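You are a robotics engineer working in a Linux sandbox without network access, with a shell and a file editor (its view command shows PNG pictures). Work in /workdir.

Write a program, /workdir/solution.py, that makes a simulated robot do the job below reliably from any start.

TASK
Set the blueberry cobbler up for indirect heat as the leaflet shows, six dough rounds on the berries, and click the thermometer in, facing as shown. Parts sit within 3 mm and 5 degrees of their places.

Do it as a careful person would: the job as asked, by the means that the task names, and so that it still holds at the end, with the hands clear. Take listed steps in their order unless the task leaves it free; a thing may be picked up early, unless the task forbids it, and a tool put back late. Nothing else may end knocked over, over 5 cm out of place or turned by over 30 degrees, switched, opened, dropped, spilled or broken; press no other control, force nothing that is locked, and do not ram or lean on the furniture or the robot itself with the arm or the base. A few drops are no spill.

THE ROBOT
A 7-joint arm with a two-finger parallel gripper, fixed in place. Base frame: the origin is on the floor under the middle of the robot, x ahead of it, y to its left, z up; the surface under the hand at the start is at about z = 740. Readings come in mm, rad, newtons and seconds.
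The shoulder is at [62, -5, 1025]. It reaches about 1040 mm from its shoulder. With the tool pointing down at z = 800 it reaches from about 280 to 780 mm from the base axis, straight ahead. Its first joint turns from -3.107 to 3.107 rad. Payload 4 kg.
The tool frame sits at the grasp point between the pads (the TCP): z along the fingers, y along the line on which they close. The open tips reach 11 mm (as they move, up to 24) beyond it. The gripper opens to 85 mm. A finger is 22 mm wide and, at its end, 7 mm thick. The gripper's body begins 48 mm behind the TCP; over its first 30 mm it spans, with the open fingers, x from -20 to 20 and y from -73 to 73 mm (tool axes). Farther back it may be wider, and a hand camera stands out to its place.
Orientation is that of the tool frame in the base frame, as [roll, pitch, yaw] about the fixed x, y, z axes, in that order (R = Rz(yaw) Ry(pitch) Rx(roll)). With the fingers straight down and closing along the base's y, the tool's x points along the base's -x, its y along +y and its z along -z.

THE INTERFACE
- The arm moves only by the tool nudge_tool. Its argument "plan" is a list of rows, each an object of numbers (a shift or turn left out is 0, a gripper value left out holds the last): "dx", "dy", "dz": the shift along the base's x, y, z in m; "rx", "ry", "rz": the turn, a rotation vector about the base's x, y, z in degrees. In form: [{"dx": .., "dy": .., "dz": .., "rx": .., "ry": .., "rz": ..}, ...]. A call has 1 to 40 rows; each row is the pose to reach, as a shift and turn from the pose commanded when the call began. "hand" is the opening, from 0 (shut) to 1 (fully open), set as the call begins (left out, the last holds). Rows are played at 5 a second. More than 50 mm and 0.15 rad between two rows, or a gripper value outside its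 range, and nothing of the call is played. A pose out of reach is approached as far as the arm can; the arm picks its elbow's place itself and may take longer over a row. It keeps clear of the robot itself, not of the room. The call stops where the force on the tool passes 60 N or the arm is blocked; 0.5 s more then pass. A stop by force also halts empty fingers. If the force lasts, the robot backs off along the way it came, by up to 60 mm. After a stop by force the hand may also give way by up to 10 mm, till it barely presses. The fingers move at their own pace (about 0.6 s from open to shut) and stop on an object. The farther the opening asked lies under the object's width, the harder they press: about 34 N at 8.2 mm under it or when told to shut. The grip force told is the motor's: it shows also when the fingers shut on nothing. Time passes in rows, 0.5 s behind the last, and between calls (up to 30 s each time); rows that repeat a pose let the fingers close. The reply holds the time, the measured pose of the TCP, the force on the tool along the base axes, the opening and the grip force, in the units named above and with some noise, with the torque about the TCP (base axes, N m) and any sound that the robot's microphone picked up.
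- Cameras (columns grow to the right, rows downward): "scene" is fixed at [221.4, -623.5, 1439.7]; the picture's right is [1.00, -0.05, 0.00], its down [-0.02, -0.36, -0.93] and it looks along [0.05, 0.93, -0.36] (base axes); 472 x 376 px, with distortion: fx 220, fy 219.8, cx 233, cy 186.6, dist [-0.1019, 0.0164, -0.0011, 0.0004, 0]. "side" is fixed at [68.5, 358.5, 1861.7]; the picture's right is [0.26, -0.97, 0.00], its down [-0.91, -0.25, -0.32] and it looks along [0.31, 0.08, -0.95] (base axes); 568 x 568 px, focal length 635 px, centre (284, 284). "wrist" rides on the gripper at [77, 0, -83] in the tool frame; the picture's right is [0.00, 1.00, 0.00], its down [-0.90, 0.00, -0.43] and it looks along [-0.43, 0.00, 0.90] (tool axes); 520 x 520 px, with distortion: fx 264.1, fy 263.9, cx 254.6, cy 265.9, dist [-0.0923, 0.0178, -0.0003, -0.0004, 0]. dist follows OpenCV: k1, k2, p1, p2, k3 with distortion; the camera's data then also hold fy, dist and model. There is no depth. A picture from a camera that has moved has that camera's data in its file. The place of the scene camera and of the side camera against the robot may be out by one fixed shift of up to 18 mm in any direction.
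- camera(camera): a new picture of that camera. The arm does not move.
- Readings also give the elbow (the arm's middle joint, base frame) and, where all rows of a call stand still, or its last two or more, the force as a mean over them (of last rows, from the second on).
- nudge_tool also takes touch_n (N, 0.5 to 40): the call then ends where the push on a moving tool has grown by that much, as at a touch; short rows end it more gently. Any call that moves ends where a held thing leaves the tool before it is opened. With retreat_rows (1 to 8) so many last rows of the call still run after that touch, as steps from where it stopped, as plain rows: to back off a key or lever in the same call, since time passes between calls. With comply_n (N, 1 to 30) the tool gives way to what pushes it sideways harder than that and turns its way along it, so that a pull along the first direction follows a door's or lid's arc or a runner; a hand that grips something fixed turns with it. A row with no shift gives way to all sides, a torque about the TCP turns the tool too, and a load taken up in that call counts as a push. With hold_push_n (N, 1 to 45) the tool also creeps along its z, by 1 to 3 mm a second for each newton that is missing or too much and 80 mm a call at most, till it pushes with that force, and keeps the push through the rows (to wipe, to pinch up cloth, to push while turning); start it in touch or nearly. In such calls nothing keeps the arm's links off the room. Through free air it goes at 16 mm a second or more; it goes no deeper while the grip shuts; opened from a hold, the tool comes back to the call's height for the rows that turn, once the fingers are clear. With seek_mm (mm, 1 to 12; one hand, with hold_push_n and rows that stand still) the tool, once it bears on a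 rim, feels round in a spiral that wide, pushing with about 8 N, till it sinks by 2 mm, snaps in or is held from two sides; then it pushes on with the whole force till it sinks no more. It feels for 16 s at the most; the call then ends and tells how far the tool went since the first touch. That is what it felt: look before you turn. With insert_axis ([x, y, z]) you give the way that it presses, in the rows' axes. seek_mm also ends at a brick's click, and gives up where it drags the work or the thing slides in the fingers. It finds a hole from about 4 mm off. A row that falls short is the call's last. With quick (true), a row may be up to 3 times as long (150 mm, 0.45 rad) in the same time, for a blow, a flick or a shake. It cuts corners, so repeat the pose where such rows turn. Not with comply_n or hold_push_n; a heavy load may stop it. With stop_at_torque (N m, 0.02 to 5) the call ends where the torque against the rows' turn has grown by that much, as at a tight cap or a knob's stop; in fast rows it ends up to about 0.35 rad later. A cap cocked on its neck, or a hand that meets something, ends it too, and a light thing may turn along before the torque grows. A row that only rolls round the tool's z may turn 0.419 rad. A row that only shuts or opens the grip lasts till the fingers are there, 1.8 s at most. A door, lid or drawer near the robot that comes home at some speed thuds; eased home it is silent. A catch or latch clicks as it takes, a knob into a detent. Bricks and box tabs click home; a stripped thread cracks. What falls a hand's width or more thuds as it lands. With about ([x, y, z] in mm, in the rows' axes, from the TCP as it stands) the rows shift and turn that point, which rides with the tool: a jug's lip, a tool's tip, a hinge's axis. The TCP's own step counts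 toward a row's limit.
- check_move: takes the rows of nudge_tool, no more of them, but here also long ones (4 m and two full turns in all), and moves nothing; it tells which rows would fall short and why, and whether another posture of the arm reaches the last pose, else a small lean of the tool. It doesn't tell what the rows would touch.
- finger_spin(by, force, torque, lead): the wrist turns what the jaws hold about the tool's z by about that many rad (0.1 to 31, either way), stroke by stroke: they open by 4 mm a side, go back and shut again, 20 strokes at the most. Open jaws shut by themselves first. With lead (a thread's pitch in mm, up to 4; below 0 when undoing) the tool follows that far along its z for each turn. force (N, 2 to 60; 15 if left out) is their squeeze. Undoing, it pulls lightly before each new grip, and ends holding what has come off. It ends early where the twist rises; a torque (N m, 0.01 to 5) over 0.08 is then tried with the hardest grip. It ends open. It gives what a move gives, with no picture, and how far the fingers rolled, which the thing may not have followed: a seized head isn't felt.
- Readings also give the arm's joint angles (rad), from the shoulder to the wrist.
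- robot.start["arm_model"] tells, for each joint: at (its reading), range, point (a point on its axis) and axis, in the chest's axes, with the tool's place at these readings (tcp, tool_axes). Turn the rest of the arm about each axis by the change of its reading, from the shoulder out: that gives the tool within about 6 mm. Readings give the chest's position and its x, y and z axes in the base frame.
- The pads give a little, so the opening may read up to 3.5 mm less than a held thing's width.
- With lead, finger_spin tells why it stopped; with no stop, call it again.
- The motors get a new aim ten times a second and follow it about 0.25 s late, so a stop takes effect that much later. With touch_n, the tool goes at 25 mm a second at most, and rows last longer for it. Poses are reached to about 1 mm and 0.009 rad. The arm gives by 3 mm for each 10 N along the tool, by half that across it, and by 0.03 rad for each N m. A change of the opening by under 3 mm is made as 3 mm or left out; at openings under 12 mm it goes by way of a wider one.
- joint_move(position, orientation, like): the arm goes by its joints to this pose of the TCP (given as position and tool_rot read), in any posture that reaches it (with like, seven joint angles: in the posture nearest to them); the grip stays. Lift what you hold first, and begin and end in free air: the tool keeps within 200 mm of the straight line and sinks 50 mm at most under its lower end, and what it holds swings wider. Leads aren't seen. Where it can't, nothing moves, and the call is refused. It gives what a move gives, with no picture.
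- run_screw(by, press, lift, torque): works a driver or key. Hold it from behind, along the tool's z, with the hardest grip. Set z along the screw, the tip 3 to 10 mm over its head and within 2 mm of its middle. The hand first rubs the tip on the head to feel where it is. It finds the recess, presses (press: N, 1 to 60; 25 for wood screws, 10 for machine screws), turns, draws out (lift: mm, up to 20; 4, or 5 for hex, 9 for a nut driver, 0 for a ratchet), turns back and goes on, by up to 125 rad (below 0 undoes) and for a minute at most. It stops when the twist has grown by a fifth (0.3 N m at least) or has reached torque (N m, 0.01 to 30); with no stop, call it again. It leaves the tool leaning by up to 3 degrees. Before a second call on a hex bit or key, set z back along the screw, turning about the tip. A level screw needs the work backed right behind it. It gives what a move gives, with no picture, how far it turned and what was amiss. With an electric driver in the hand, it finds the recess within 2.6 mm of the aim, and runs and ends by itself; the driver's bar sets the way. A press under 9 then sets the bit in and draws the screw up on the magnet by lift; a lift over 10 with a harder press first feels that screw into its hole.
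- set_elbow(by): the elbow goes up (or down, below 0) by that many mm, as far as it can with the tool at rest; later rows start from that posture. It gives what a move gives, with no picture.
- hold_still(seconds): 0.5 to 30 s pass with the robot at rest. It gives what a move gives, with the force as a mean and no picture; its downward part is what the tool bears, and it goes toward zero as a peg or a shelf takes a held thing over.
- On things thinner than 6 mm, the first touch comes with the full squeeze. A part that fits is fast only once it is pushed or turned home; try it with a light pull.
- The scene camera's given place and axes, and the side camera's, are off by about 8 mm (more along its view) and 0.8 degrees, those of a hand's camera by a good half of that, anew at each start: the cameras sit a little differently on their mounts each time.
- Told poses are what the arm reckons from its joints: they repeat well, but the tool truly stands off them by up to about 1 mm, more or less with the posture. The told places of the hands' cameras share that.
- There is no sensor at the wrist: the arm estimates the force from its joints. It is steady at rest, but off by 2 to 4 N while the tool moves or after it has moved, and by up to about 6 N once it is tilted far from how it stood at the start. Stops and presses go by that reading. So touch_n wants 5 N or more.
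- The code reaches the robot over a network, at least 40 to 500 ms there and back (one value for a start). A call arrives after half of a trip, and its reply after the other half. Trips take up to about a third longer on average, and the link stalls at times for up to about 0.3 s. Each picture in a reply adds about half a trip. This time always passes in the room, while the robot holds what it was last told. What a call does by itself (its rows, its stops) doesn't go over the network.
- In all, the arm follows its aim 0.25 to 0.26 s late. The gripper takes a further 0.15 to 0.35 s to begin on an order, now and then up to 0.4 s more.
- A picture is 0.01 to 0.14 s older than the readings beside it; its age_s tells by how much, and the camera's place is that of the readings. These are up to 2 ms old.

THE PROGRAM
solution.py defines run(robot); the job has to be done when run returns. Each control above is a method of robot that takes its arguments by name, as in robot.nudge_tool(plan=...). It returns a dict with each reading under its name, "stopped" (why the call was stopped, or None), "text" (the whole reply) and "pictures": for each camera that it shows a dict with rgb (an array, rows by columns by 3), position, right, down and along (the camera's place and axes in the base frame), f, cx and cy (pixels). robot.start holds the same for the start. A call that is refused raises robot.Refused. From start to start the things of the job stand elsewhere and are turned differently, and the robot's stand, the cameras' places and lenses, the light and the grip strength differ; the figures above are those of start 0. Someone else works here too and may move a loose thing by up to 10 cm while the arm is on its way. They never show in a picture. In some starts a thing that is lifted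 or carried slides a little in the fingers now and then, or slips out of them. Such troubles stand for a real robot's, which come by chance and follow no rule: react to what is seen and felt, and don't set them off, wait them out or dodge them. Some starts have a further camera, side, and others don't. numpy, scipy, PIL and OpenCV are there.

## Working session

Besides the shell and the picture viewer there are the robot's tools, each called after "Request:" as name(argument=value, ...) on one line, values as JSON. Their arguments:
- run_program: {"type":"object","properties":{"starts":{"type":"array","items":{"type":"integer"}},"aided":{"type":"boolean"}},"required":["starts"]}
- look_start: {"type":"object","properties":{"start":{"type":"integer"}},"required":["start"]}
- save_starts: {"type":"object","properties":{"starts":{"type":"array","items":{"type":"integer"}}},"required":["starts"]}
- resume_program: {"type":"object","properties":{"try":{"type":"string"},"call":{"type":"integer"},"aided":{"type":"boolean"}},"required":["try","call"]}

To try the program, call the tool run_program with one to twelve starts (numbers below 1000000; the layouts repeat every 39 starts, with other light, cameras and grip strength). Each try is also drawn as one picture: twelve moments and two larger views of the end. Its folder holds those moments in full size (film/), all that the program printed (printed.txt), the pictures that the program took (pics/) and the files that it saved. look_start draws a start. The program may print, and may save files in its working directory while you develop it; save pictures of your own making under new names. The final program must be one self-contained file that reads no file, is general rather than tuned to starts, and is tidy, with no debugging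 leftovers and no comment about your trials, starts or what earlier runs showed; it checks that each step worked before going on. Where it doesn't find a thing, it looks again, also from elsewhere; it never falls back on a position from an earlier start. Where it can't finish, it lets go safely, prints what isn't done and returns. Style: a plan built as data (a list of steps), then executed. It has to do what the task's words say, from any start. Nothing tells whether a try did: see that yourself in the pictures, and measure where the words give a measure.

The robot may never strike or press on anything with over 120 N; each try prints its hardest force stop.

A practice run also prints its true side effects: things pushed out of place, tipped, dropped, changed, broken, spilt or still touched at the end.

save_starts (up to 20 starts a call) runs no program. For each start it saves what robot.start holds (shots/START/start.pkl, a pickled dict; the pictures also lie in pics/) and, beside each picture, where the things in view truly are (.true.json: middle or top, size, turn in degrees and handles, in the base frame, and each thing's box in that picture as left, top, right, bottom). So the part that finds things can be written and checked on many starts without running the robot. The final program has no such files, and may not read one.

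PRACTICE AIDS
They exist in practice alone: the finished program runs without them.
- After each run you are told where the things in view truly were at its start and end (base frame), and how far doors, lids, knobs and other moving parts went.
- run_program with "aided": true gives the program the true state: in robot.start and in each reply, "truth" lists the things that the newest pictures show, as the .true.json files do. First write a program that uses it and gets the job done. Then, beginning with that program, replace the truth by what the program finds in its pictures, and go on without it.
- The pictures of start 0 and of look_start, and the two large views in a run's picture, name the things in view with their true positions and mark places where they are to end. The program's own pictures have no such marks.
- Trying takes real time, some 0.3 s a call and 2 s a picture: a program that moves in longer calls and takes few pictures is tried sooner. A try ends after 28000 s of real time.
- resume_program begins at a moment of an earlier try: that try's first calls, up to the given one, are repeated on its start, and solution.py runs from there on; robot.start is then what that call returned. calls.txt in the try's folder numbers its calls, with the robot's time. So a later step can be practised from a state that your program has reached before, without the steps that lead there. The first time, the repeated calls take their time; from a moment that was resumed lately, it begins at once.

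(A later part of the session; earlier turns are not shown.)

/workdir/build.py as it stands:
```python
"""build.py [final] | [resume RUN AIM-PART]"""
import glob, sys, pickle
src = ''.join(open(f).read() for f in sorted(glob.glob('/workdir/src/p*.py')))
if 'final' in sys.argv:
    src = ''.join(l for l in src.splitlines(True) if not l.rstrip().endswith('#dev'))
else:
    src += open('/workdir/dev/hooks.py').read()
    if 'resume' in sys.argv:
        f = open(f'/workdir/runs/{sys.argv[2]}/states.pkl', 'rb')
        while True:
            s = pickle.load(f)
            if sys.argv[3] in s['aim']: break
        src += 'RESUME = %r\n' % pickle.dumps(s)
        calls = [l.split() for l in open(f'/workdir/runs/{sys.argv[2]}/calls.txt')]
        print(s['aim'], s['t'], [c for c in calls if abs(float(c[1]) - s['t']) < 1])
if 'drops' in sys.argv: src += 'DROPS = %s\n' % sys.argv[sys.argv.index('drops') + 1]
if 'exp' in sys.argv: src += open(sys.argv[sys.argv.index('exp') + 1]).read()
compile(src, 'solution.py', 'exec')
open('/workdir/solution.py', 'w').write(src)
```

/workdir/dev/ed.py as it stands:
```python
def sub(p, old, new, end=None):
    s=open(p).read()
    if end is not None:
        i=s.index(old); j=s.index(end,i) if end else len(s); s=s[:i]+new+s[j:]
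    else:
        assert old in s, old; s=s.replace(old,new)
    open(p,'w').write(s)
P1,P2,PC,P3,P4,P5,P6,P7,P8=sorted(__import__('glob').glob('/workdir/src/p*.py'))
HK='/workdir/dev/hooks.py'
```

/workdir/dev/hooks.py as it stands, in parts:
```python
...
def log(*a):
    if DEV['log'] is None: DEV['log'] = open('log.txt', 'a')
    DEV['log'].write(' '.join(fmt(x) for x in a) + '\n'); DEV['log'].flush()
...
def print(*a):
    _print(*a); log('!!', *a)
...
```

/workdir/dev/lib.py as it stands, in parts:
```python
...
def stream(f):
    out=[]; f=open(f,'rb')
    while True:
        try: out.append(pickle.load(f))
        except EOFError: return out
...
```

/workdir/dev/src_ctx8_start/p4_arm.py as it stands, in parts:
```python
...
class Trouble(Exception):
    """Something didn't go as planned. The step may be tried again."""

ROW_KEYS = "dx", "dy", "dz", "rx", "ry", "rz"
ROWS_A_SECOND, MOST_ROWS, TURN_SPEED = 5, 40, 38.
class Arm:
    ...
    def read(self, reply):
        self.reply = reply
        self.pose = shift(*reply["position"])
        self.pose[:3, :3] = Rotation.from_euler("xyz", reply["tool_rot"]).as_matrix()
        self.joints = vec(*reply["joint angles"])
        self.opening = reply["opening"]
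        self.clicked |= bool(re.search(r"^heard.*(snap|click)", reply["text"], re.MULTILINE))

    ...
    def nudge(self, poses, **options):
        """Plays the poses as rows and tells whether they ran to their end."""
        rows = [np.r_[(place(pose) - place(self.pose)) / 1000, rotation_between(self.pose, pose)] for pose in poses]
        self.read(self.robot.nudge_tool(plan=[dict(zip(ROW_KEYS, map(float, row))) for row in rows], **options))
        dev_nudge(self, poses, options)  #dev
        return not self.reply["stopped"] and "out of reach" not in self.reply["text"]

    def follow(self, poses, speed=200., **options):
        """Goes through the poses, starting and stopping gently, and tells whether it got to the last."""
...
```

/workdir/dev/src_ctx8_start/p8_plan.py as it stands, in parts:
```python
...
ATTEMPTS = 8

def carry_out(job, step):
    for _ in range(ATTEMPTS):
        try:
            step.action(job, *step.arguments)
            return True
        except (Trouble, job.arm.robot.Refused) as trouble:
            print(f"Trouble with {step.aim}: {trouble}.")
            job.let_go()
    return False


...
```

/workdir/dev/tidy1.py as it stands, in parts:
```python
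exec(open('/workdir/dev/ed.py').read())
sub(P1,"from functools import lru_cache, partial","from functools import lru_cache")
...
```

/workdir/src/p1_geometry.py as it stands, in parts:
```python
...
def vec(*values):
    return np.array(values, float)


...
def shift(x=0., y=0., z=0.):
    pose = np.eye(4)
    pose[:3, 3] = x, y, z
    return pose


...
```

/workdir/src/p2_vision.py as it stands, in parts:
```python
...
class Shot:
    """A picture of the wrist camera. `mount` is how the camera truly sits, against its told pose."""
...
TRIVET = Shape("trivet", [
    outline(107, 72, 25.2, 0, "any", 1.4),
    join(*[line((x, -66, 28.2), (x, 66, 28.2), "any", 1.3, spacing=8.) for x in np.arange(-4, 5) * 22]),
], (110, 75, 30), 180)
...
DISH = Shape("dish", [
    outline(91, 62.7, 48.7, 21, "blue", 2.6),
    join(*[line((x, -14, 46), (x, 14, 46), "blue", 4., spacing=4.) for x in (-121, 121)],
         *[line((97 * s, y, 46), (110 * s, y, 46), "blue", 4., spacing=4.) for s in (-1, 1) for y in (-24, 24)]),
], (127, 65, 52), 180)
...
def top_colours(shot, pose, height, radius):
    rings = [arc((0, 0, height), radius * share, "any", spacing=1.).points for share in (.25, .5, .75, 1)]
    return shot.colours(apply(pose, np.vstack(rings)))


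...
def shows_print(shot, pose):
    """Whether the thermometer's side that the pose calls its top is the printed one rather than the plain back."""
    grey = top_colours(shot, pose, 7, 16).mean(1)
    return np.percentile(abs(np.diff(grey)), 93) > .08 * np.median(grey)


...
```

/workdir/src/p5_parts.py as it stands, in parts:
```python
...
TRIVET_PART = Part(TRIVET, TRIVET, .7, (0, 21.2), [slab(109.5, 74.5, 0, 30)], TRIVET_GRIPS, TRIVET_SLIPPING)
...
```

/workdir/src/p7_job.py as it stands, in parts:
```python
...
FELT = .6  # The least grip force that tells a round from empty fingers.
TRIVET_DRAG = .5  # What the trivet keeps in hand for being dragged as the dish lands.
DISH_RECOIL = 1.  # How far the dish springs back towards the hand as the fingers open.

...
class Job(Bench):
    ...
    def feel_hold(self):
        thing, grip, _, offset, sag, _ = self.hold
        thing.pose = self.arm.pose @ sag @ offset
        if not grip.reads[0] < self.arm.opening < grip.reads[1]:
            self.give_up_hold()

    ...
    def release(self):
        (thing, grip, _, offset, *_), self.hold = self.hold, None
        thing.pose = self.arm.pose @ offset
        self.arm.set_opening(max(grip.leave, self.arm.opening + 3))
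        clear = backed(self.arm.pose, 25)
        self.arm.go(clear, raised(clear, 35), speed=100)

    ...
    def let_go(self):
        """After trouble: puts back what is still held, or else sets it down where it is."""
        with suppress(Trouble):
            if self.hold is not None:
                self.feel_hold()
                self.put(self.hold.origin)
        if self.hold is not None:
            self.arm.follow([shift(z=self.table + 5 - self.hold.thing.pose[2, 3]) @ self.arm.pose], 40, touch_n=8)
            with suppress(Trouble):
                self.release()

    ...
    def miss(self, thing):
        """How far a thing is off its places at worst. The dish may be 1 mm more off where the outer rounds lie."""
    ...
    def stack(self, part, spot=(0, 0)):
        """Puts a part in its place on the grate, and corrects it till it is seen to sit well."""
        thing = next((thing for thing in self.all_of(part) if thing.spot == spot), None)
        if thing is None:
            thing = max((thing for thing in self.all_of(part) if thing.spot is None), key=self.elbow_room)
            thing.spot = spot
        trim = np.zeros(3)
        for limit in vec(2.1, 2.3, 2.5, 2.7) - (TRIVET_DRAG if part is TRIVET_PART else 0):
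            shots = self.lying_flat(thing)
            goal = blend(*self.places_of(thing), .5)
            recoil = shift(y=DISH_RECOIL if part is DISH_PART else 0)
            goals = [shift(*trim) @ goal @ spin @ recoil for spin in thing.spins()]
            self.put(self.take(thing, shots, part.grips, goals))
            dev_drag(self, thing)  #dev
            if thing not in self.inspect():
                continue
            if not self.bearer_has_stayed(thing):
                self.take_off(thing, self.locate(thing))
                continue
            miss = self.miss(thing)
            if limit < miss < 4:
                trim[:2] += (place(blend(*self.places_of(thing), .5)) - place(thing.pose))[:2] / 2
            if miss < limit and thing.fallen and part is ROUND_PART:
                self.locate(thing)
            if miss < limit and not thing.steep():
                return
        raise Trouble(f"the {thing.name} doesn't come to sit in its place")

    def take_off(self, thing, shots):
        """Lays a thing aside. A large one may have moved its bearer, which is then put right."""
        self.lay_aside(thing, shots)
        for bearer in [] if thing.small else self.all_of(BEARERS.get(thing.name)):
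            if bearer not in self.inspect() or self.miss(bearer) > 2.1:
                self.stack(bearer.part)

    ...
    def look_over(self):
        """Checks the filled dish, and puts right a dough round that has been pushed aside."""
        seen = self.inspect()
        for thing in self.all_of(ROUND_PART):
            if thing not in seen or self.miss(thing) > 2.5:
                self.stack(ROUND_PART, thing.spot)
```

```bash
cd /workdir && cat > dev/tidy2.py <<'EOF'
exec(open('/workdir/dev/ed.py').read())
sub(P7,"TRIVET_DRAG = .5  # What the trivet keeps in hand for being dragged as the dish lands.\n",
"# How far off its place a part may be left, at one go after another. The trivet may yet be dragged as the dish lands,\n# and both of them carry the places of other parts.\nLIMITS = vec(2.1, 2.3, 2.5, 2.7)\nSTRICTER = {TRIVET.name: .5, DISH.name: .3}\n")
sub(P7,"for limit in vec(2.1, 2.3, 2.5, 2.7) - (TRIVET_DRAG if part is TRIVET_PART else 0):","for limit in LIMITS - STRICTER.get(thing.name, 0):")
sub(P7,"self.miss(bearer) > 2.1:","self.miss(bearer) > LIMITS[0]:")
sub(P7,"self.miss(thing) > 2.5:","self.miss(thing) > LIMITS[2]:")
sub(P4,'''        self.read(self.robot.nudge_tool(plan=[dict(zip(ROW_KEYS, map(float, row))) for row in rows], **options))
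''','''        try:
            self.read(self.robot.nudge_tool(plan=[dict(zip(ROW_KEYS, map(float, row))) for row in rows], **options))
        except self.robot.Refused as refusal:
            raise Trouble(f"a move was refused ({refusal})") from refusal
''')
sub(P7,'''        if self.hold is not None:
            self.arm.follow([shift(z=self.table + 5 - self.hold.thing.pose[2, 3]) @ self.arm.pose], 40, touch_n=8)
            with suppress(Trouble):
                self.release()
''','''        with suppress(Trouble):
            if self.hold is not None:
                self.arm.follow([shift(z=self.table + 5 - self.hold.thing.pose[2, 3]) @ self.arm.pose], 40, touch_n=8)
                self.release()
''')
sub(P8,'''def carry_out(job, step):
    for _ in range(ATTEMPTS):
''','''def carry_out(job, step):
    """Tries a step till it works, and tells whether it did. A sum that fails on a poor picture is a trouble too."""
    for _ in range(ATTEMPTS):
''')
sub(P8,"except (Trouble, job.arm.robot.Refused) as trouble:","except (Trouble, ValueError, IndexError, cv2.error) as trouble:")
EOF
python3 dev/tidy2.py && python3 build.py && sed -n 1,25p src/p7_job.py
cat > dev/t82.py <<'EOF'
"""shows_print margin over runs"""
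exec(open('/workdir/dev/lib.py').read())
for d in sorted(glob.glob('/workdir/runs/03[3-9]*')+glob.glob('/workdir/runs/04[0-6]*')):
    try: H=stream(d+'/holds.pkl'); L=open(d+'/log.txt').read().splitlines()
    except Exception: continue
    ns=[(int([l for l in L[:i] if ' hold ' in l][-1].split()[0][1:]),l.split()[-1]) for i,l in enumerate(L) if l.startswith('  socket')]
    if not ns: continue
    D={x['n']:x for x in stream(d+'/shots.pkl')}; out=[]
    for n,said in ns:
        h=[h for h in H if h['n']==n][0]; x=D[n]; pic=dict(x['pic']); pic['rgb']=cv2.imdecode(pic['rgb'],1); s=Shot(pic,x['opening'],x['mount'])
        g=top_colours(s,h['seen'],7,16).mean(1); out.append('%.3f %s'%(np.percentile(abs(np.diff(g)),93)/np.median(g),said[0]))
    print(d[14:],*out,end=' | ')
EOF
python3 dev/t82.py
```

```text
# ---------------------------------------------------------------------------------------------------- handling

class NoGrip(Trouble):
    pass


# In the tool's frame, `taken` is the held thing's pose as the fingers shut, `offset` its pose after lasting slips, and
# `sag` how it hangs from there till it is set down. `origin` is where it lay.
Hold = namedtuple("Hold", "thing grip taken offset sag origin")
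STACK = vec(-14, 0, 0)
BEARERS = {TRIVET.name: SHIELD_PART, DISH.name: TRIVET_PART, ROUND.name: DISH_PART}
# What shows of the part beneath, the spot on it to look at, and the slant to look with.
SHOWS_BENEATH = {TRIVET.name: (SHIELD_RIM, (0, 0, 20), 0), DISH.name: (TRIVET_FRONT, (0, -72, 25), 20)}
STANDING_HEIGHT = 45.
ROOMY = 13.
FELT = .6  # The least grip force that tells a round from empty fingers.
# How far off its place a part may be left, at one go after another. The trivet may yet be dragged as the dish lands,
# and both of them carry the places of other parts.
LIMITS = vec(2.1, 2.3, 2.5, 2.7)
STRICTER = {TRIVET.name: .5, DISH.name: .3}
DISH_RECOIL = 1.  # How far the dish springs back towards the hand as the fingers open.


033_start10 0.023 F | 033_start13 0.054 F | 033_start14 0.222 T | 033_start4 0.031 F | 033_start6 0.027 F | 033_start7 0.020 F | 033_start8 0.033 F | 033_start9 0.037 F | 036_start16 0.018 F | 036_start17 0.031 F | 036_start18 0.027 F | 036_start21 0.022 F | 036_start22 0.037 F | 037_start24 0.014 F | 038_start26 0.035 F | 038_start28 0.030 F | 038_start29 0.027 F | 038_start30 0.029 F | 038_start31 0.022 F | 038_start33 0.038 F | 039_start15 0.022 F | 039_start19 0.036 F | 040_start23 0.030 F | 042_start25 0.020 F | 043_start27 0.036 F | 043_start32 0.036 F | 043_start37 0.025 F | 043_start38 0.033 F | 043_start57 0.025 F | 043_start58 0.034 F | 043_start62 0.018 F | 044_start39 0.033 F | 044_start42 0.039 F | 044_start53 0.374 T | 044_start54 0.023 F | 044_start55 0.016 F | 044_start56 0.016 F | 044_start57 0.025 F | 044_start64 0.017 F | 045_start59 0.016 F | 045_start60 0.033 F | 045_start61 0.044 F | 045_start63 0.052 F | 045_start65 0.012 F 0.014 F | 045_start66 0.041 F | 045_start67 0.042 F | 045_start68 0.021 F | 046_start69 0.049 F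 | 046_start70 0.028 F | 046_start71 0.026 F | 046_start72 0.019 F | 
```

```bash
cd /workdir && cat > dev/tidy3.py <<'EOF'
exec(open('/workdir/dev/ed.py').read())
sub(P2,"> .08 * np.median(grey)","> .11 * np.median(grey)")
sub(P4,'''ROW_KEYS =''','''MISHAPS = Trouble, ValueError, IndexError, cv2.error  # The latter come of sums that fail on a poor picture.
ROW_KEYS =''')
sub(P8,'''"""Tries a step till it works, and tells whether it did. A sum that fails on a poor picture is a trouble too."""''','''"""Tries a step till it works, and tells whether it did."""''')
sub(P8,"except (Trouble, ValueError, IndexError, cv2.error) as trouble:","except MISHAPS as trouble:")
sub(P8,'''            print(f"Trouble with {step.aim}: {trouble}.")
''','''            print(f"Trouble with {step.aim}: {trouble}.")
            if not isinstance(trouble, Trouble): log("!! BUG", __import__("traceback").format_exc())  #dev
''')
sub(P7,'''        with suppress(Trouble):
            if self.hold is not None:
                self.feel_hold()''','''        with suppress(*MISHAPS):
            if self.hold is not None:
                self.feel_hold()''')
EOF
python3 dev/tidy3.py && python3 build.py && echo ok
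```

```text
ok
```

Request:
run_program(starts=[83,84,85,86,87,88,89,90,91,92,93,94], aided=true)

```text
start 83: the program ran to its end; ended at 681 s after 298 calls; force stops 0; side effects: none; picture: runs/048_start83/film.png
truly, at the start (base frame, mm): iron baking grate middle [505.0, 402.0, 757.0], turned -90.0 degrees; heat shield middle [461.0, 665.0, 750.0], turned -2.0 degrees; wire trivet middle [522.0, 55.0, 755.0], turned -92.0 degrees; blueberry dish middle [323.0, 117.0, 766.0], turned -88.0 degrees; dough round middle [223.0, 486.0, 757.0], turned 109.0 degrees; dough round middle [239.0, 412.0, 758.0], turned 126.0 degrees; dough round middle [323.0, 413.0, 758.0], turned -1.0 degrees; dough round middle [223.0, 325.0, 757.0], turned -144.0 degrees; dough round middle [298.0, 563.0, 750.0], turned -160.0 degrees; dough round middle [333.0, 312.0, 758.0], turned 13.0 degrees; grate thermometer middle [217.0, 558.0, 748.0], turned 39.0 degrees; floured board middle [293.0, 405.0, 744.0], turned -90.0 degrees; wooden block middle [275.0, 635.0, 751.0], turned -90.0 degrees
truly, at the end (base frame, mm): iron baking grate middle [505.0, 402.0, 757.0], turned -90.0 degrees; heat shield middle [505.0, 416.0, 767.0], turned 90.0 degrees; wire trivet middle [506.0, 416.0, 776.0], turned -90.0 degrees; blueberry dish middle [506.0, 417.0, 817.0], turned 90.0 degrees; dough round middle [534.0, 361.0, 835.0], turned 25.0 degrees; dough round middle [534.0, 416.0, 835.0], turned 74.0 degrees; dough round middle [478.0, 361.0, 835.0], turned 30.0 degrees; dough round middle [479.0, 474.0, 835.0], turned 111.0 degrees; dough round middle [534.0, 473.0, 835.0], turned -94.0 degrees; dough round middle [478.0, 417.0, 835.0], turned -25.0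 degrees; grate thermometer middle [426.0, 272.0, 798.0], turned -90.0 degrees; floured board middle [293.0, 405.0, 744.0], turned -90.0 degrees; leaflet middle [749.0, 446.0, 873.0], turned -82.0 degrees; wooden block middle [275.0, 635.0, 751.0], turned -90.0 degrees
Trouble with the trivet in the shield: the trivet isn't in the fingers.
Trouble with the trivet in the shield: the trivet isn't in the fingers.
Trouble with the dish on the trivet: the dish isn't in the fingers.
Done.

start 84: the program ran to its end; ended at 726 s after 315 calls; force stops 0; side effects: none; picture: runs/048_start84/film.png
truly, at the start (base frame, mm): iron baking grate middle [612.0, -138.0, 757.0], turned -135.0 degrees; heat shield middle [770.0, 66.0, 750.0], turned -44.0 degrees; wire trivet middle [510.0, -484.0, 755.0], turned 133.0 degrees; blueberry dish middle [249.0, -244.0, 766.0], turned -144.0 degrees; dough round middle [562.0, 117.0, 756.0], turned -41.0 degrees; dough round middle [478.0, 54.0, 758.0], turned 49.0 degrees; dough round middle [413.0, 16.0, 758.0], turned -99.0 degrees; dough round middle [576.0, 26.0, 758.0], turned -71.0 degrees; dough round middle [517.0, -22.0, 758.0], turned -48.0 degrees; dough round middle [478.0, -73.0, 758.0], turned 24.0 degrees; grate thermometer middle [766.0, 267.0, 748.0], turned 38.0 degrees; gas valve middle [201.0, -555.0, 764.0], turned -101.0 degrees; gas valve middle [152.0, -506.0, 764.0], turned -118.0 degrees; gas valve middle [102.0, -456.0, 764.0], turned -135.0 degrees
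truly, at the end (base frame, mm): iron baking grate middle [612.0, -138.0, 757.0], turned -135.0 degrees; heat shield middle [622.0, -128.0, 767.0], turned 45.0 degrees; wire trivet middle [622.0, -128.0, 776.0], turned -135.0 degrees; blueberry dish middle [622.0, -128.0, 817.0], turned 45.0 degrees; dough round middle [604.0, -108.0, 835.0], turned -94.0 degrees; dough round middle [641.0, -69.0, 835.0], turned 86.0 degrees; dough round middle [562.0, -148.0, 835.0], turned -99.0 degrees; dough round middle [641.0, -149.0, 835.0], turned -153.0 degrees; dough round middle [602.0, -188.0, 835.0], turned -56.0 degrees; dough round middle [682.0, -109.0, 835.0], turned 16.0 degrees; grate thermometer middle [464.0, -175.0, 798.0], turned -135.0 degrees; floured board middle [493.0, 6.0, 744.0], turned -140.0 degrees; leaflet middle [792.0, -303.0, 873.0], turned -127.0 degrees; wooden block middle [644.0, 184.0, 751.0], turned -135.0 degrees
Done.

start 85: the program did not end by itself; ended at 54 s after 20 calls; force stops 0; side effects: none; picture: runs/048_start85/film.png
truly, at the start (base frame, mm): iron baking grate middle [385.0, -430.0, 757.0], turned -180.0 degrees; heat shield middle [653.0, -387.0, 750.0], turned -89.0 degrees; wire trivet middle [40.0, -568.0, 755.0], turned 59.0 degrees; blueberry dish middle [56.0, -242.0, 766.0], turned 178.0 degrees; dough round middle [458.0, -185.0, 758.0], turned -151.0 degrees; dough round middle [764.0, -229.0, 750.0], turned -87.0 degrees; dough round middle [300.0, -179.0, 756.0], turned 105.0 degrees; dough round middle [498.0, -285.0, 758.0], turned -149.0 degrees; dough round middle [406.0, -286.0, 758.0], turned -87.0 degrees; dough round middle [312.0, -255.0, 758.0], turned -63.0 degrees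; grate thermometer middle [573.0, -197.0, 748.0], turned -174.0 degrees; floured board middle [405.0, -249.0, 744.0], turned -179.0 degrees; wooden block middle [635.0, -225.0, 751.0], turned -180.0 degrees; leaflet middle [409.0, -682.0, 873.0], turned -173.0 degrees
truly, at the end (base frame, mm): iron baking grate middle [385.0, -430.0, 757.0], turned -180.0 degrees; heat shield middle [653.0, -387.0, 750.0], turned -89.0 degrees; wire trivet middle [40.0, -568.0, 755.0], turned 59.0 degrees; blueberry dish middle [56.0, -242.0, 766.0], turned 178.0 degrees; dough round middle [458.0, -185.0, 758.0], turned -151.0 degrees; dough round middle [764.0, -229.0, 750.0], turned -87.0 degrees; dough round middle [300.0, -179.0, 756.0], turned 105.0 degrees; dough round middle [498.0, -285.0, 758.0], turned -149.0 degrees; dough round middle [406.0, -286.0, 758.0], turned -87.0 degrees; dough round middle [312.0, -255.0, 758.0], turned -63.0 degrees; grate thermometer middle [573.0, -197.0, 748.0], turned -174.0 degrees; wooden block middle [635.0, -225.0, 751.0], turned -180.0 degrees; floured board middle [405.0, -249.0, 744.0], turned -179.0 degrees

start 86: the program ran to its end; ended at 615 s after 288 calls; force stops 0; side effects: none; picture: runs/048_start86/film.png
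truly, at the start (base frame, mm): iron baking grate middle [545.0, 455.0, 757.0], turned -91.0 degrees; heat shield middle [528.0, 754.0, 750.0], turned -171.0 degrees; wire trivet middle [583.0, 100.0, 755.0], turned -72.0 degrees; blueberry dish middle [368.0, 150.0, 766.0], turned -87.0 degrees; dough round middle [311.0, 513.0, 758.0], turned -142.0 degrees; dough round middle [397.0, 416.0, 758.0], turned 27.0 degrees; dough round middle [307.0, 330.0, 758.0], turned 75.0 degrees; dough round middle [398.0, 495.0, 758.0], turned -20.0 degrees; dough round middle [325.0, 814.0, 750.0], turned 112.0 degrees; dough round middle [401.0, 344.0, 758.0], turned 26.0 degrees; grate thermometer middle [381.0, 551.0, 753.0], turned -175.0 degrees; floured board middle [362.0, 419.0, 744.0], turned -89.0 degrees
truly, at the end (base frame, mm): iron baking grate middle [545.0, 455.0, 757.0], turned -91.0 degrees; heat shield middle [545.0, 469.0, 767.0], turned -92.0 degrees; wire trivet middle [546.0, 470.0, 776.0], turned -92.0 degrees; blueberry dish middle [545.0, 469.0, 817.0], turned 89.0 degrees; dough round middle [516.0, 414.0, 835.0], turned -121.0 degrees; dough round middle [573.0, 468.0, 835.0], turned -11.0 degrees; dough round middle [518.0, 525.0, 835.0], turned 59.0 degrees; dough round middle [572.0, 413.0, 835.0], turned -61.0 degrees; dough round middle [519.0, 469.0, 835.0], turned 51.0 degrees; dough round middle [575.0, 523.0, 835.0], turned 62.0 degrees; grate thermometer middle [464.0, 326.0, 798.0], turned -91.0 degrees; floured board middle [362.0, 419.0, 744.0], turned -89.0 degrees; leaflet middle [803.0, 478.0, 873.0], turned -98.0 degrees; wooden block middle [325.0, 685.0, 751.0], turned -90.0 degrees
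Done.

start 87: the program ran to its end; ended at 518 s after 281 calls; force stops 0; side effects: none; picture: runs/048_start87/film.png
truly, at the start (base frame, mm): iron baking grate middle [587.0, 384.0, 757.0], turned -85.0 degrees; heat shield middle [603.0, 690.0, 750.0], turned 84.0 degrees; wire trivet middle [651.0, 12.0, 755.0], turned -95.0 degrees; blueberry dish middle [442.0, 42.0, 766.0], turned 75.0 degrees; dough round middle [405.0, 568.0, 750.0], turned 140.0 degrees; dough round middle [356.0, 405.0, 758.0], turned -67.0 degrees; dough round middle [324.0, 322.0, 757.0], turned 13.0 degrees; dough round middle [430.0, 481.0, 758.0], turned -21.0 degrees; dough round middle [430.0, 405.0, 758.0], turned 2.0 degrees; dough round middle [420.0, 238.0, 750.0], turned -30.0 degrees; grate thermometer middle [503.0, 732.0, 748.0], turned -19.0 degrees; floured board middle [393.0, 405.0, 744.0], turned -90.0 degrees; wooden block middle [374.0, 683.0, 751.0], turned -82.0 degrees
truly, at the end (base frame, mm): iron baking grate middle [587.0, 384.0, 757.0], turned -85.0 degrees; heat shield middle [586.0, 398.0, 767.0], turned 95.0 degrees; wire trivet middle [587.0, 398.0, 776.0], turned -85.0 degrees; blueberry dish middle [586.0, 399.0, 817.0], turned -84.0 degrees; dough round middle [563.0, 339.0, 835.0], turned 168.0 degrees; dough round middle [609.0, 456.0, 835.0], turned -39.0 degrees; dough round middle [553.0, 450.0, 835.0], turned 40.0 degrees; dough round middle [613.0, 400.0, 835.0], turned -53.0 degrees; dough round middle [620.0, 345.0, 835.0], turned -6.0 degrees; dough round middle [559.0, 395.0, 835.0], turned -46.0 degrees; grate thermometer middle [522.0, 246.0, 798.0], turned -84.0 degrees; floured board middle [393.0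, 405.0, 744.0], turned -90.0 degrees; leaflet middle [849.0, 407.0, 873.0], turned -86.0 degrees; wooden block middle [374.0, 683.0, 751.0], turned -82.0 degrees
Done.

start 88: the program ran to its end; ended at 836 s after 384 calls; force stops 0; side effects: none; picture: runs/048_start88/film.png
truly, at the start (base frame, mm): iron baking grate middle [530.0, 435.0, 757.0], turned -90.0 degrees; heat shield middle [565.0, 739.0, 750.0], turned 14.0 degrees; wire trivet middle [550.0, 143.0, 755.0], turned -90.0 degrees; blueberry dish middle [383.0, 81.0, 766.0], turned 85.0 degrees; dough round middle [290.0, 376.0, 758.0], turned -76.0 degrees; dough round middle [348.0, 764.0, 750.0], turned 37.0 degrees; dough round middle [279.0, 294.0, 754.0], turned 154.0 degrees; dough round middle [381.0, 497.0, 758.0], turned -103.0 degrees; dough round middle [372.0, 600.0, 750.0], turned 10.0 degrees; dough round middle [371.0, 353.0, 758.0], turned 26.0 degrees; grate thermometer middle [242.0, 680.0, 747.0], turned 81.0 degrees; floured board middle [333.0, 429.0, 744.0], turned -89.0 degrees; wooden block middle [325.0, 685.0, 751.0], turned -90.0 degrees
truly, at the end (base frame, mm): iron baking grate middle [530.0, 435.0, 757.0], turned -90.0 degrees; heat shield middle [530.0, 449.0, 767.0], turned 90.0 degrees; wire trivet middle [531.0, 448.0, 776.0], turned -90.0 degrees; blueberry dish middle [529.0, 449.0, 817.0], turned -90.0 degrees; dough round middle [502.0, 393.0, 835.0], turned -78.0 degrees; dough round middle [557.0, 394.0, 835.0], turned -99.0 degrees; dough round middle [501.0, 448.0, 835.0], turned 117.0 degrees; dough round middle [558.0, 505.0, 835.0], turned -114.0 degrees; dough round middle [558.0, 448.0, 835.0], turned -43.0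 degrees; dough round middle [503.0, 504.0, 835.0], turned 26.0 degrees; grate thermometer middle [452.0, 304.0, 798.0], turned -90.0 degrees; floured board middle [333.0, 429.0, 744.0], turned -89.0 degrees; leaflet middle [765.0, 395.0, 873.0], turned -83.0 degrees; wooden block middle [325.0, 685.0, 751.0], turned -90.0 degrees
Trouble with the front right dough round: the dough round isn't in the fingers.
Trouble with the back left dough round: the dough round isn't in the fingers.
Done.

start 89: the program ran to its end; ended at 636 s after 326 calls; force stops 0; side effects: none; picture: runs/048_start89/film.png
truly, at the start (base frame, mm): iron baking grate middle [593.0, -449.0, 757.0], turned -179.0 degrees; heat shield middle [894.0, -420.0, 750.0], turned 0.0 degrees; wire trivet middle [240.0, -530.0, 755.0], turned -85.0 degrees; blueberry dish middle [281.0, -269.0, 766.0], turned -173.0 degrees; dough round middle [710.0, -207.0, 758.0], turned 115.0 degrees; dough round middle [605.0, -217.0, 758.0], turned -156.0 degrees; dough round middle [491.0, -194.0, 758.0], turned 32.0 degrees; dough round middle [682.0, -289.0, 758.0], turned -110.0 degrees; dough round middle [606.0, -291.0, 758.0], turned -87.0 degrees; dough round middle [530.0, -292.0, 758.0], turned -64.0 degrees; grate thermometer middle [794.0, -185.0, 748.0], turned -78.0 degrees
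truly, at the end (base frame, mm): iron baking grate middle [593.0, -449.0, 757.0], turned -179.0 degrees; heat shield middle [608.0, -449.0, 767.0], turned 1.0 degrees; wire trivet middle [608.0, -448.0, 776.0], turned 1.0 degrees; blueberry dish middle [608.0, -449.0, 817.0], turned 1.0 degrees; dough round middle [551.0, -478.0, 835.0], turned 86.0 degrees; dough round middle [607.0, -478.0, 835.0], turned 169.0 degrees; dough round middle [606.0, -421.0, 835.0], turned 12.0 degrees; dough round middle [663.0, -421.0, 835.0], turned -124.0 degrees; dough round middle [664.0, -477.0, 835.0], turned -56.0 degrees; dough round middle [551.0, -422.0, 835.0], turned -33.0 degrees; grate thermometer middle [460.0, -373.0, 798.0], turned -179.0 degrees; floured board middle [605.0, -254.0, 744.0], turned -179.0 degrees; leaflet middle [589.0, -703.0, 873.0], turned -173.0 degrees; wooden block middle [835.0, -225.0, 751.0], turned -180.0 degrees
Trouble with the back middle dough round: the dough round isn't in the fingers.
Done.

start 90: the program ran to its end; ended at 756 s after 305 calls; force stops 0; side effects: none; picture: runs/048_start90/film.png
truly, at the start (base frame, mm): iron baking grate middle [497.0, 362.0, 757.0], turned -93.0 degrees; heat shield middle [489.0, 725.0, 750.0], turned 13.0 degrees; wire trivet middle [599.0, -5.0, 755.0], turned -89.0 degrees; blueberry dish middle [296.0, 110.0, 766.0], turned -94.0 degrees; dough round middle [256.0, 481.0, 758.0], turned -90.0 degrees; dough round middle [256.0, 405.0, 758.0], turned -67.0 degrees; dough round middle [253.0, 300.0, 758.0], turned 45.0 degrees; dough round middle [338.0, 484.0, 758.0], turned -49.0 degrees; dough round middle [265.0, 560.0, 750.0], turned 74.0 degrees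; dough round middle [335.0, 309.0, 758.0], turned 136.0 degrees; grate thermometer middle [262.0, 744.0, 748.0], turned 151.0 degrees; floured board middle [293.0, 405.0, 744.0], turned -90.0 degrees; wooden block middle [275.0, 635.0, 751.0], turned -90.0 degrees
truly, at the end (base frame, mm): iron baking grate middle [497.0, 362.0, 757.0], turned -93.0 degrees; heat shield middle [498.0, 377.0, 767.0], turned 86.0 degrees; wire trivet middle [498.0, 376.0, 776.0], turned -93.0 degrees; blueberry dish middle [498.0, 375.0, 817.0], turned 87.0 degrees; dough round middle [530.0, 430.0, 835.0], turned -115.0 degrees; dough round middle [526.0, 374.0, 835.0], turned -121.0 degrees; dough round middle [473.0, 433.0, 835.0], turned 34.0 degrees; dough round middle [468.0, 321.0, 835.0], turned -63.0 degrees; dough round middle [524.0, 318.0, 835.0], turned 41.0 degrees; dough round middle [471.0, 376.0, 835.0], turned 96.0 degrees; grate thermometer middle [412.0, 236.0, 798.0], turned -93.0 degrees; floured board middle [293.0, 405.0, 744.0], turned -90.0 degrees; leaflet middle [720.0, 385.0, 873.0], turned -92.0 degrees; wooden block middle [275.0, 635.0, 751.0], turned -90.0 degrees
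Trouble with the back middle dough round: the dough round isn't in the fingers.
Done.

start 91: the program ran to its end; ended at 629 s after 301 calls; force stops 0; side effects: none; picture: runs/048_start91/film.png
truly, at the start (base frame, mm): iron baking grate middle [539.0, -450.0, 757.0], turned 177.0 degrees; heat shield middle [845.0, -406.0, 750.0], turned 99.0 degrees; wire trivet middle [148.0, -507.0, 755.0], turned -112.0 degrees; blueberry dish middle [201.0, -260.0, 766.0], turned 178.0 degrees; dough round middle [646.0, -198.0, 758.0], turned -60.0 degrees; dough round middle [626.0, -276.0, 758.0], turned 67.0 degrees; dough round middle [542.0, -170.0, 756.0], turned 73.0 degrees; dough round middle [378.0, -268.0, 750.0], turned 96.0 degrees; dough round middle [716.0, -199.0, 750.0], turned -81.0 degrees; dough round middle [555.0, -279.0, 758.0], turned -157.0 degrees; grate thermometer middle [876.0, -224.0, 748.0], turned -117.0 degrees; floured board middle [555.0, -243.0, 744.0], turned -180.0 degrees; wooden block middle [785.0, -225.0, 751.0], turned -180.0 degrees
truly, at the end (base frame, mm): iron baking grate middle [539.0, -450.0, 757.0], turned 177.0 degrees; heat shield middle [553.0, -451.0, 767.0], turned 177.0 degrees; wire trivet middle [553.0, -452.0, 776.0], turned 177.0 degrees; blueberry dish middle [553.0, -450.0, 817.0], turned -3.0 degrees; dough round middle [499.0, -420.0, 835.0], turned -85.0 degrees; dough round middle [608.0, -481.0, 835.0], turned 51.0 degrees; dough round middle [553.0, -424.0, 835.0], turned 8.0 degrees; dough round middle [609.0, -426.0, 835.0], turned 4.0 degrees; dough round middle [495.0, -477.0, 835.0], turned -114.0 degrees; dough round middle [551.0, -479.0, 835.0], turned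 149.0 degrees; grate thermometer middle [411.0, -366.0, 798.0], turned 177.0 degrees; floured board middle [555.0, -243.0, 744.0], turned -180.0 degrees; leaflet middle [524.0, -711.0, 873.0], turned -176.0 degrees; wooden block middle [785.0, -225.0, 751.0], turned -180.0 degrees
Trouble with the front middle dough round: the dough round isn't in the fingers.
Done.

start 92: the program ran to its end; ended at 594 s after 276 calls; force stops 0; side effects: none; picture: runs/048_start92/film.png
truly, at the start (base frame, mm): iron baking grate middle [357.0, -444.0, 757.0], turned 177.0 degrees; heat shield middle [692.0, -422.0, 750.0], turned -73.0 degrees; wire trivet middle [19.0, -502.0, 755.0], turned -71.0 degrees; blueberry dish middle [85.0, -257.0, 766.0], turned 179.0 degrees; dough round middle [517.0, -166.0, 755.0], turned 103.0 degrees; dough round middle [378.0, -184.0, 758.0], turned -75.0 degrees; dough round middle [310.0, -188.0, 758.0], turned 91.0 degrees; dough round middle [525.0, -258.0, 757.0], turned -102.0 degrees; dough round middle [405.0, -280.0, 758.0], turned -88.0 degrees; dough round middle [278.0, -264.0, 755.0], turned 63.0 degrees; grate thermometer middle [773.0, -206.0, 748.0], turned -56.0 degrees; leaflet middle [370.0, -708.0, 873.0], turned -176.0 degrees; floured board middle [405.0, -243.0, 744.0], turned 180.0 degrees
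truly, at the end (base frame, mm): iron baking grate middle [357.0, -444.0, 757.0], turned 177.0 degrees; heat shield middle [371.0, -445.0, 767.0], turned -3.0 degrees; wire trivet middle [371.0, -444.0, 776.0], turned -3.0 degrees; blueberry dish middle [371.0, -445.0, 817.0], turned 177.0 degrees; dough round middle [373.0, -417.0, 835.0], turned 32.0 degrees; dough round middle [314.0, -469.0, 835.0], turned -11.0 degrees; dough round middle [424.0, -477.0, 835.0], turned -10.0 degrees; dough round middle [429.0, -421.0, 835.0], turned -124.0 degrees; dough round middle [317.0, -414.0, 835.0], turned -54.0 degrees; dough round middle [370.0, -473.0, 835.0], turned 21.0 degrees; grate thermometer middle [231.0, -359.0, 798.0], turned 177.0 degrees; floured board middle [405.0, -243.0, 744.0], turned 180.0 degrees; leaflet middle [370.0, -708.0, 873.0], turned -176.0 degrees; wooden block middle [692.0, -227.0, 751.0], turned -173.0 degrees
Done.

start 93: the program ran to its end; ended at 590 s after 271 calls; force stops 0; side effects: none; picture: runs/048_start93/film.png
truly, at the start (base frame, mm): iron baking grate middle [452.0, -446.0, 757.0], turned -178.0 degrees; heat shield middle [723.0, -450.0, 750.0], turned -95.0 degrees; wire trivet middle [43.0, -476.0, 755.0], turned -18.0 degrees; blueberry dish middle [130.0, -229.0, 766.0], turned 179.0 degrees; dough round middle [514.0, -202.0, 758.0], turned -178.0 degrees; dough round middle [408.0, -192.0, 758.0], turned -56.0 degrees; dough round middle [306.0, -181.0, 754.0], turned 155.0 degrees; dough round middle [517.0, -287.0, 758.0], turned -178.0 degrees; dough round middle [440.0, -279.0, 758.0], turned -86.0 degrees; dough round middle [321.0, -281.0, 757.0], turned -49.0 degrees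; grate thermometer middle [608.0, -242.0, 748.0], turned 155.0 degrees; floured board middle [439.0, -242.0, 744.0], turned -178.0 degrees; wooden block middle [685.0, -225.0, 751.0], turned -180.0 degrees
truly, at the end (base frame, mm): iron baking grate middle [452.0, -446.0, 757.0], turned -178.0 degrees; heat shield middle [466.0, -446.0, 767.0], turned -178.0 degrees; wire trivet middle [467.0, -446.0, 776.0], turned 2.0 degrees; blueberry dish middle [466.0, -446.0, 817.0], turned 2.0 degrees; dough round middle [467.0, -474.0, 835.0], turned 132.0 degrees; dough round middle [409.0, -420.0, 835.0], turned -76.0 degrees; dough round middle [466.0, -419.0, 835.0], turned 104.0 degrees; dough round middle [524.0, -472.0, 835.0], turned 169.0 degrees; dough round middle [412.0, -475.0, 835.0], turned -99.0 degrees; dough round middle [521.0, -416.0, 835.0], turned -22.0 degrees; grate thermometer middle [318.0, -373.0, 798.0], turned -177.0 degrees; floured board middle [439.0, -242.0, 744.0], turned -178.0 degrees; leaflet middle [495.0, -688.0, 873.0], turned 180.0 degrees; wooden block middle [685.0, -225.0, 751.0], turned -180.0 degrees
Trouble with the thermometer clicked in, facing the front: the fingers met something on the way to the thermometer.
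Done.

start 94: the program ran to its end; ended at 752 s after 317 calls; force stops 0; side effects: none; picture: runs/048_start94/film.png
truly, at the start (base frame, mm): iron baking grate middle [709.0, -54.0, 757.0], turned -135.0 degrees; heat shield middle [933.0, 139.0, 750.0], turned -136.0 degrees; wire trivet middle [488.0, -369.0, 755.0], turned -95.0 degrees; blueberry dish middle [368.0, -149.0, 766.0], turned -126.0 degrees; dough round middle [647.0, 287.0, 750.0], turned -62.0 degrees; dough round middle [572.0, 149.0, 758.0], turned 51.0 degrees; dough round middle [526.0, 77.0, 758.0], turned -91.0 degrees; dough round middle [707.0, 179.0, 755.0], turned -134.0 degrees; dough round middle [632.0, 76.0, 758.0], turned -45.0 degrees; dough round middle [548.0, -16.0, 756.0], turned -125.0 degrees; grate thermometer middle [844.0, 354.0, 748.0], turned -126.0 degrees; floured board middle [607.0, 102.0, 744.0], turned -137.0 degrees; gas valve middle [258.0, -400.0, 764.0], turned -118.0 degrees; gas valve middle [209.0, -350.0, 764.0], turned -135.0 degrees; gas valve middle [307.0, -449.0, 764.0], turned -101.0 degrees
truly, at the end (base frame, mm): iron baking grate middle [709.0, -54.0, 757.0], turned -135.0 degrees; heat shield middle [719.0, -43.0, 767.0], turned -135.0 degrees; wire trivet middle [720.0, -43.0, 776.0], turned -135.0 degrees; blueberry dish middle [718.0, -43.0, 817.0], turned 45.0 degrees; dough round middle [738.0, -63.0, 835.0], turned -121.0 degrees; dough round middle [739.0, 16.0, 835.0], turned 36.0 degrees; dough round middle [660.0, -62.0, 835.0], turned -90.0 degrees; dough round middle [699.0, -23.0, 835.0], turned 175.0 degrees; dough round middle [779.0, -23.0, 835.0], turned -53.0 degrees; dough round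 middle [700.0, -102.0, 835.0], turned -80.0 degrees; grate thermometer middle [561.0, -90.0, 798.0], turned -135.0 degrees; floured board middle [607.0, 103.0, 744.0], turned -137.0 degrees; leaflet middle [934.0, -194.0, 873.0], turned -138.0 degrees; wooden block middle [750.0, 290.0, 751.0], turned -135.0 degrees
Done.
```

```bash
cd /workdir; ls -la runs/048_start85; cat runs/048_start85/printed.txt | tail -20; cat runs/048_start85/log.txt | cut -c1-200; tail -5 runs/048_start85/calls.txt; free -m; dmesg 2>/dev/null | tail -3
```

```text
total 5976
drwxr-xr-x   4 agent agent    4096 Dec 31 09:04 .
drwxr-xr-x 148 agent agent    4096 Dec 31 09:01 ..
-rw-r--r--   1 agent agent     369 Jan  1  1970 calls.txt
drwxr-xr-x   2 agent agent    4096 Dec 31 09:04 film
-rw-r--r--   1 agent agent 1231085 Jan  1  1970 film.png
-rw-r--r--   1 agent agent     922 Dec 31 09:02 log.txt
drwxr-xr-x   2 agent agent    4096 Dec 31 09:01 pics
-rw-r--r--   1 agent agent       0 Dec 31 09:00 printed.txt
-rw-r--r--   1 agent agent 4752289 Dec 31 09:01 shots.pkl
-rw-r--r--   1 agent agent  100929 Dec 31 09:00 solution.py
-rw-r--r--   1 agent agent     261 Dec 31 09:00 states.pkl
== finding the grate and the parts t 0.00
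far view -15 0.65
far view -45 0.91
grate [ 384.3 -429.6  739.7] 179.98 0.91 (0.83 0.23) 10
    seek leaflet (0.86 0.85 0.84)
  #10 found leaflet [ 396.9 -587.5  741.9] tilt 0.3 
    seek heat shield (0.95 0.50 0.49)
  #10 found heat shield [ 652.1 -386.8  739.7] tilt 0.0 err [-0.9  0.2 -0.3] yaw -0.6 truetilt 0
    seek dish (0.77 0.42 0.42)
  #10 found dish [  55.5 -241.8  739.7] tilt 0.0 err [-0.5  0.2 -0.3] yaw 0.2 truetilt 0
    seek trivet (0.89 0.81 0.69)
  #10 found trivet [  39.1 -567.1  739.7] tilt 0.0 err [-0.9  0.9 -0.3] yaw -0.5 truetilt 0
    seek thermometer (0.87 0.86 0.86 0.84 0.83 0.83)
    seek dough round (0.89 0.80 0.68)
  #10 found dough round [ 496.9 -284.7  757.7] tilt 0.0 err [-1.1  0.3 -0.3] yaw 0.0 truetilt 0
    seek dough round (0.82 0.80 0.68)
  #10 found dough round [ 762.9 -228.6  749.7] tilt 0.0 err [-1.1  0.4 -0.3] yaw 0.0 truetilt 0
16 45.7 s camera
17 49.0 s joint_move
18 49.4 s camera
19 53.0 s joint_move
20 53.3 s camera
               total        used        free      shared  buff/cache   available
Mem:            3984         386        3178          13         659        3598
Swap:              0           0           0
```

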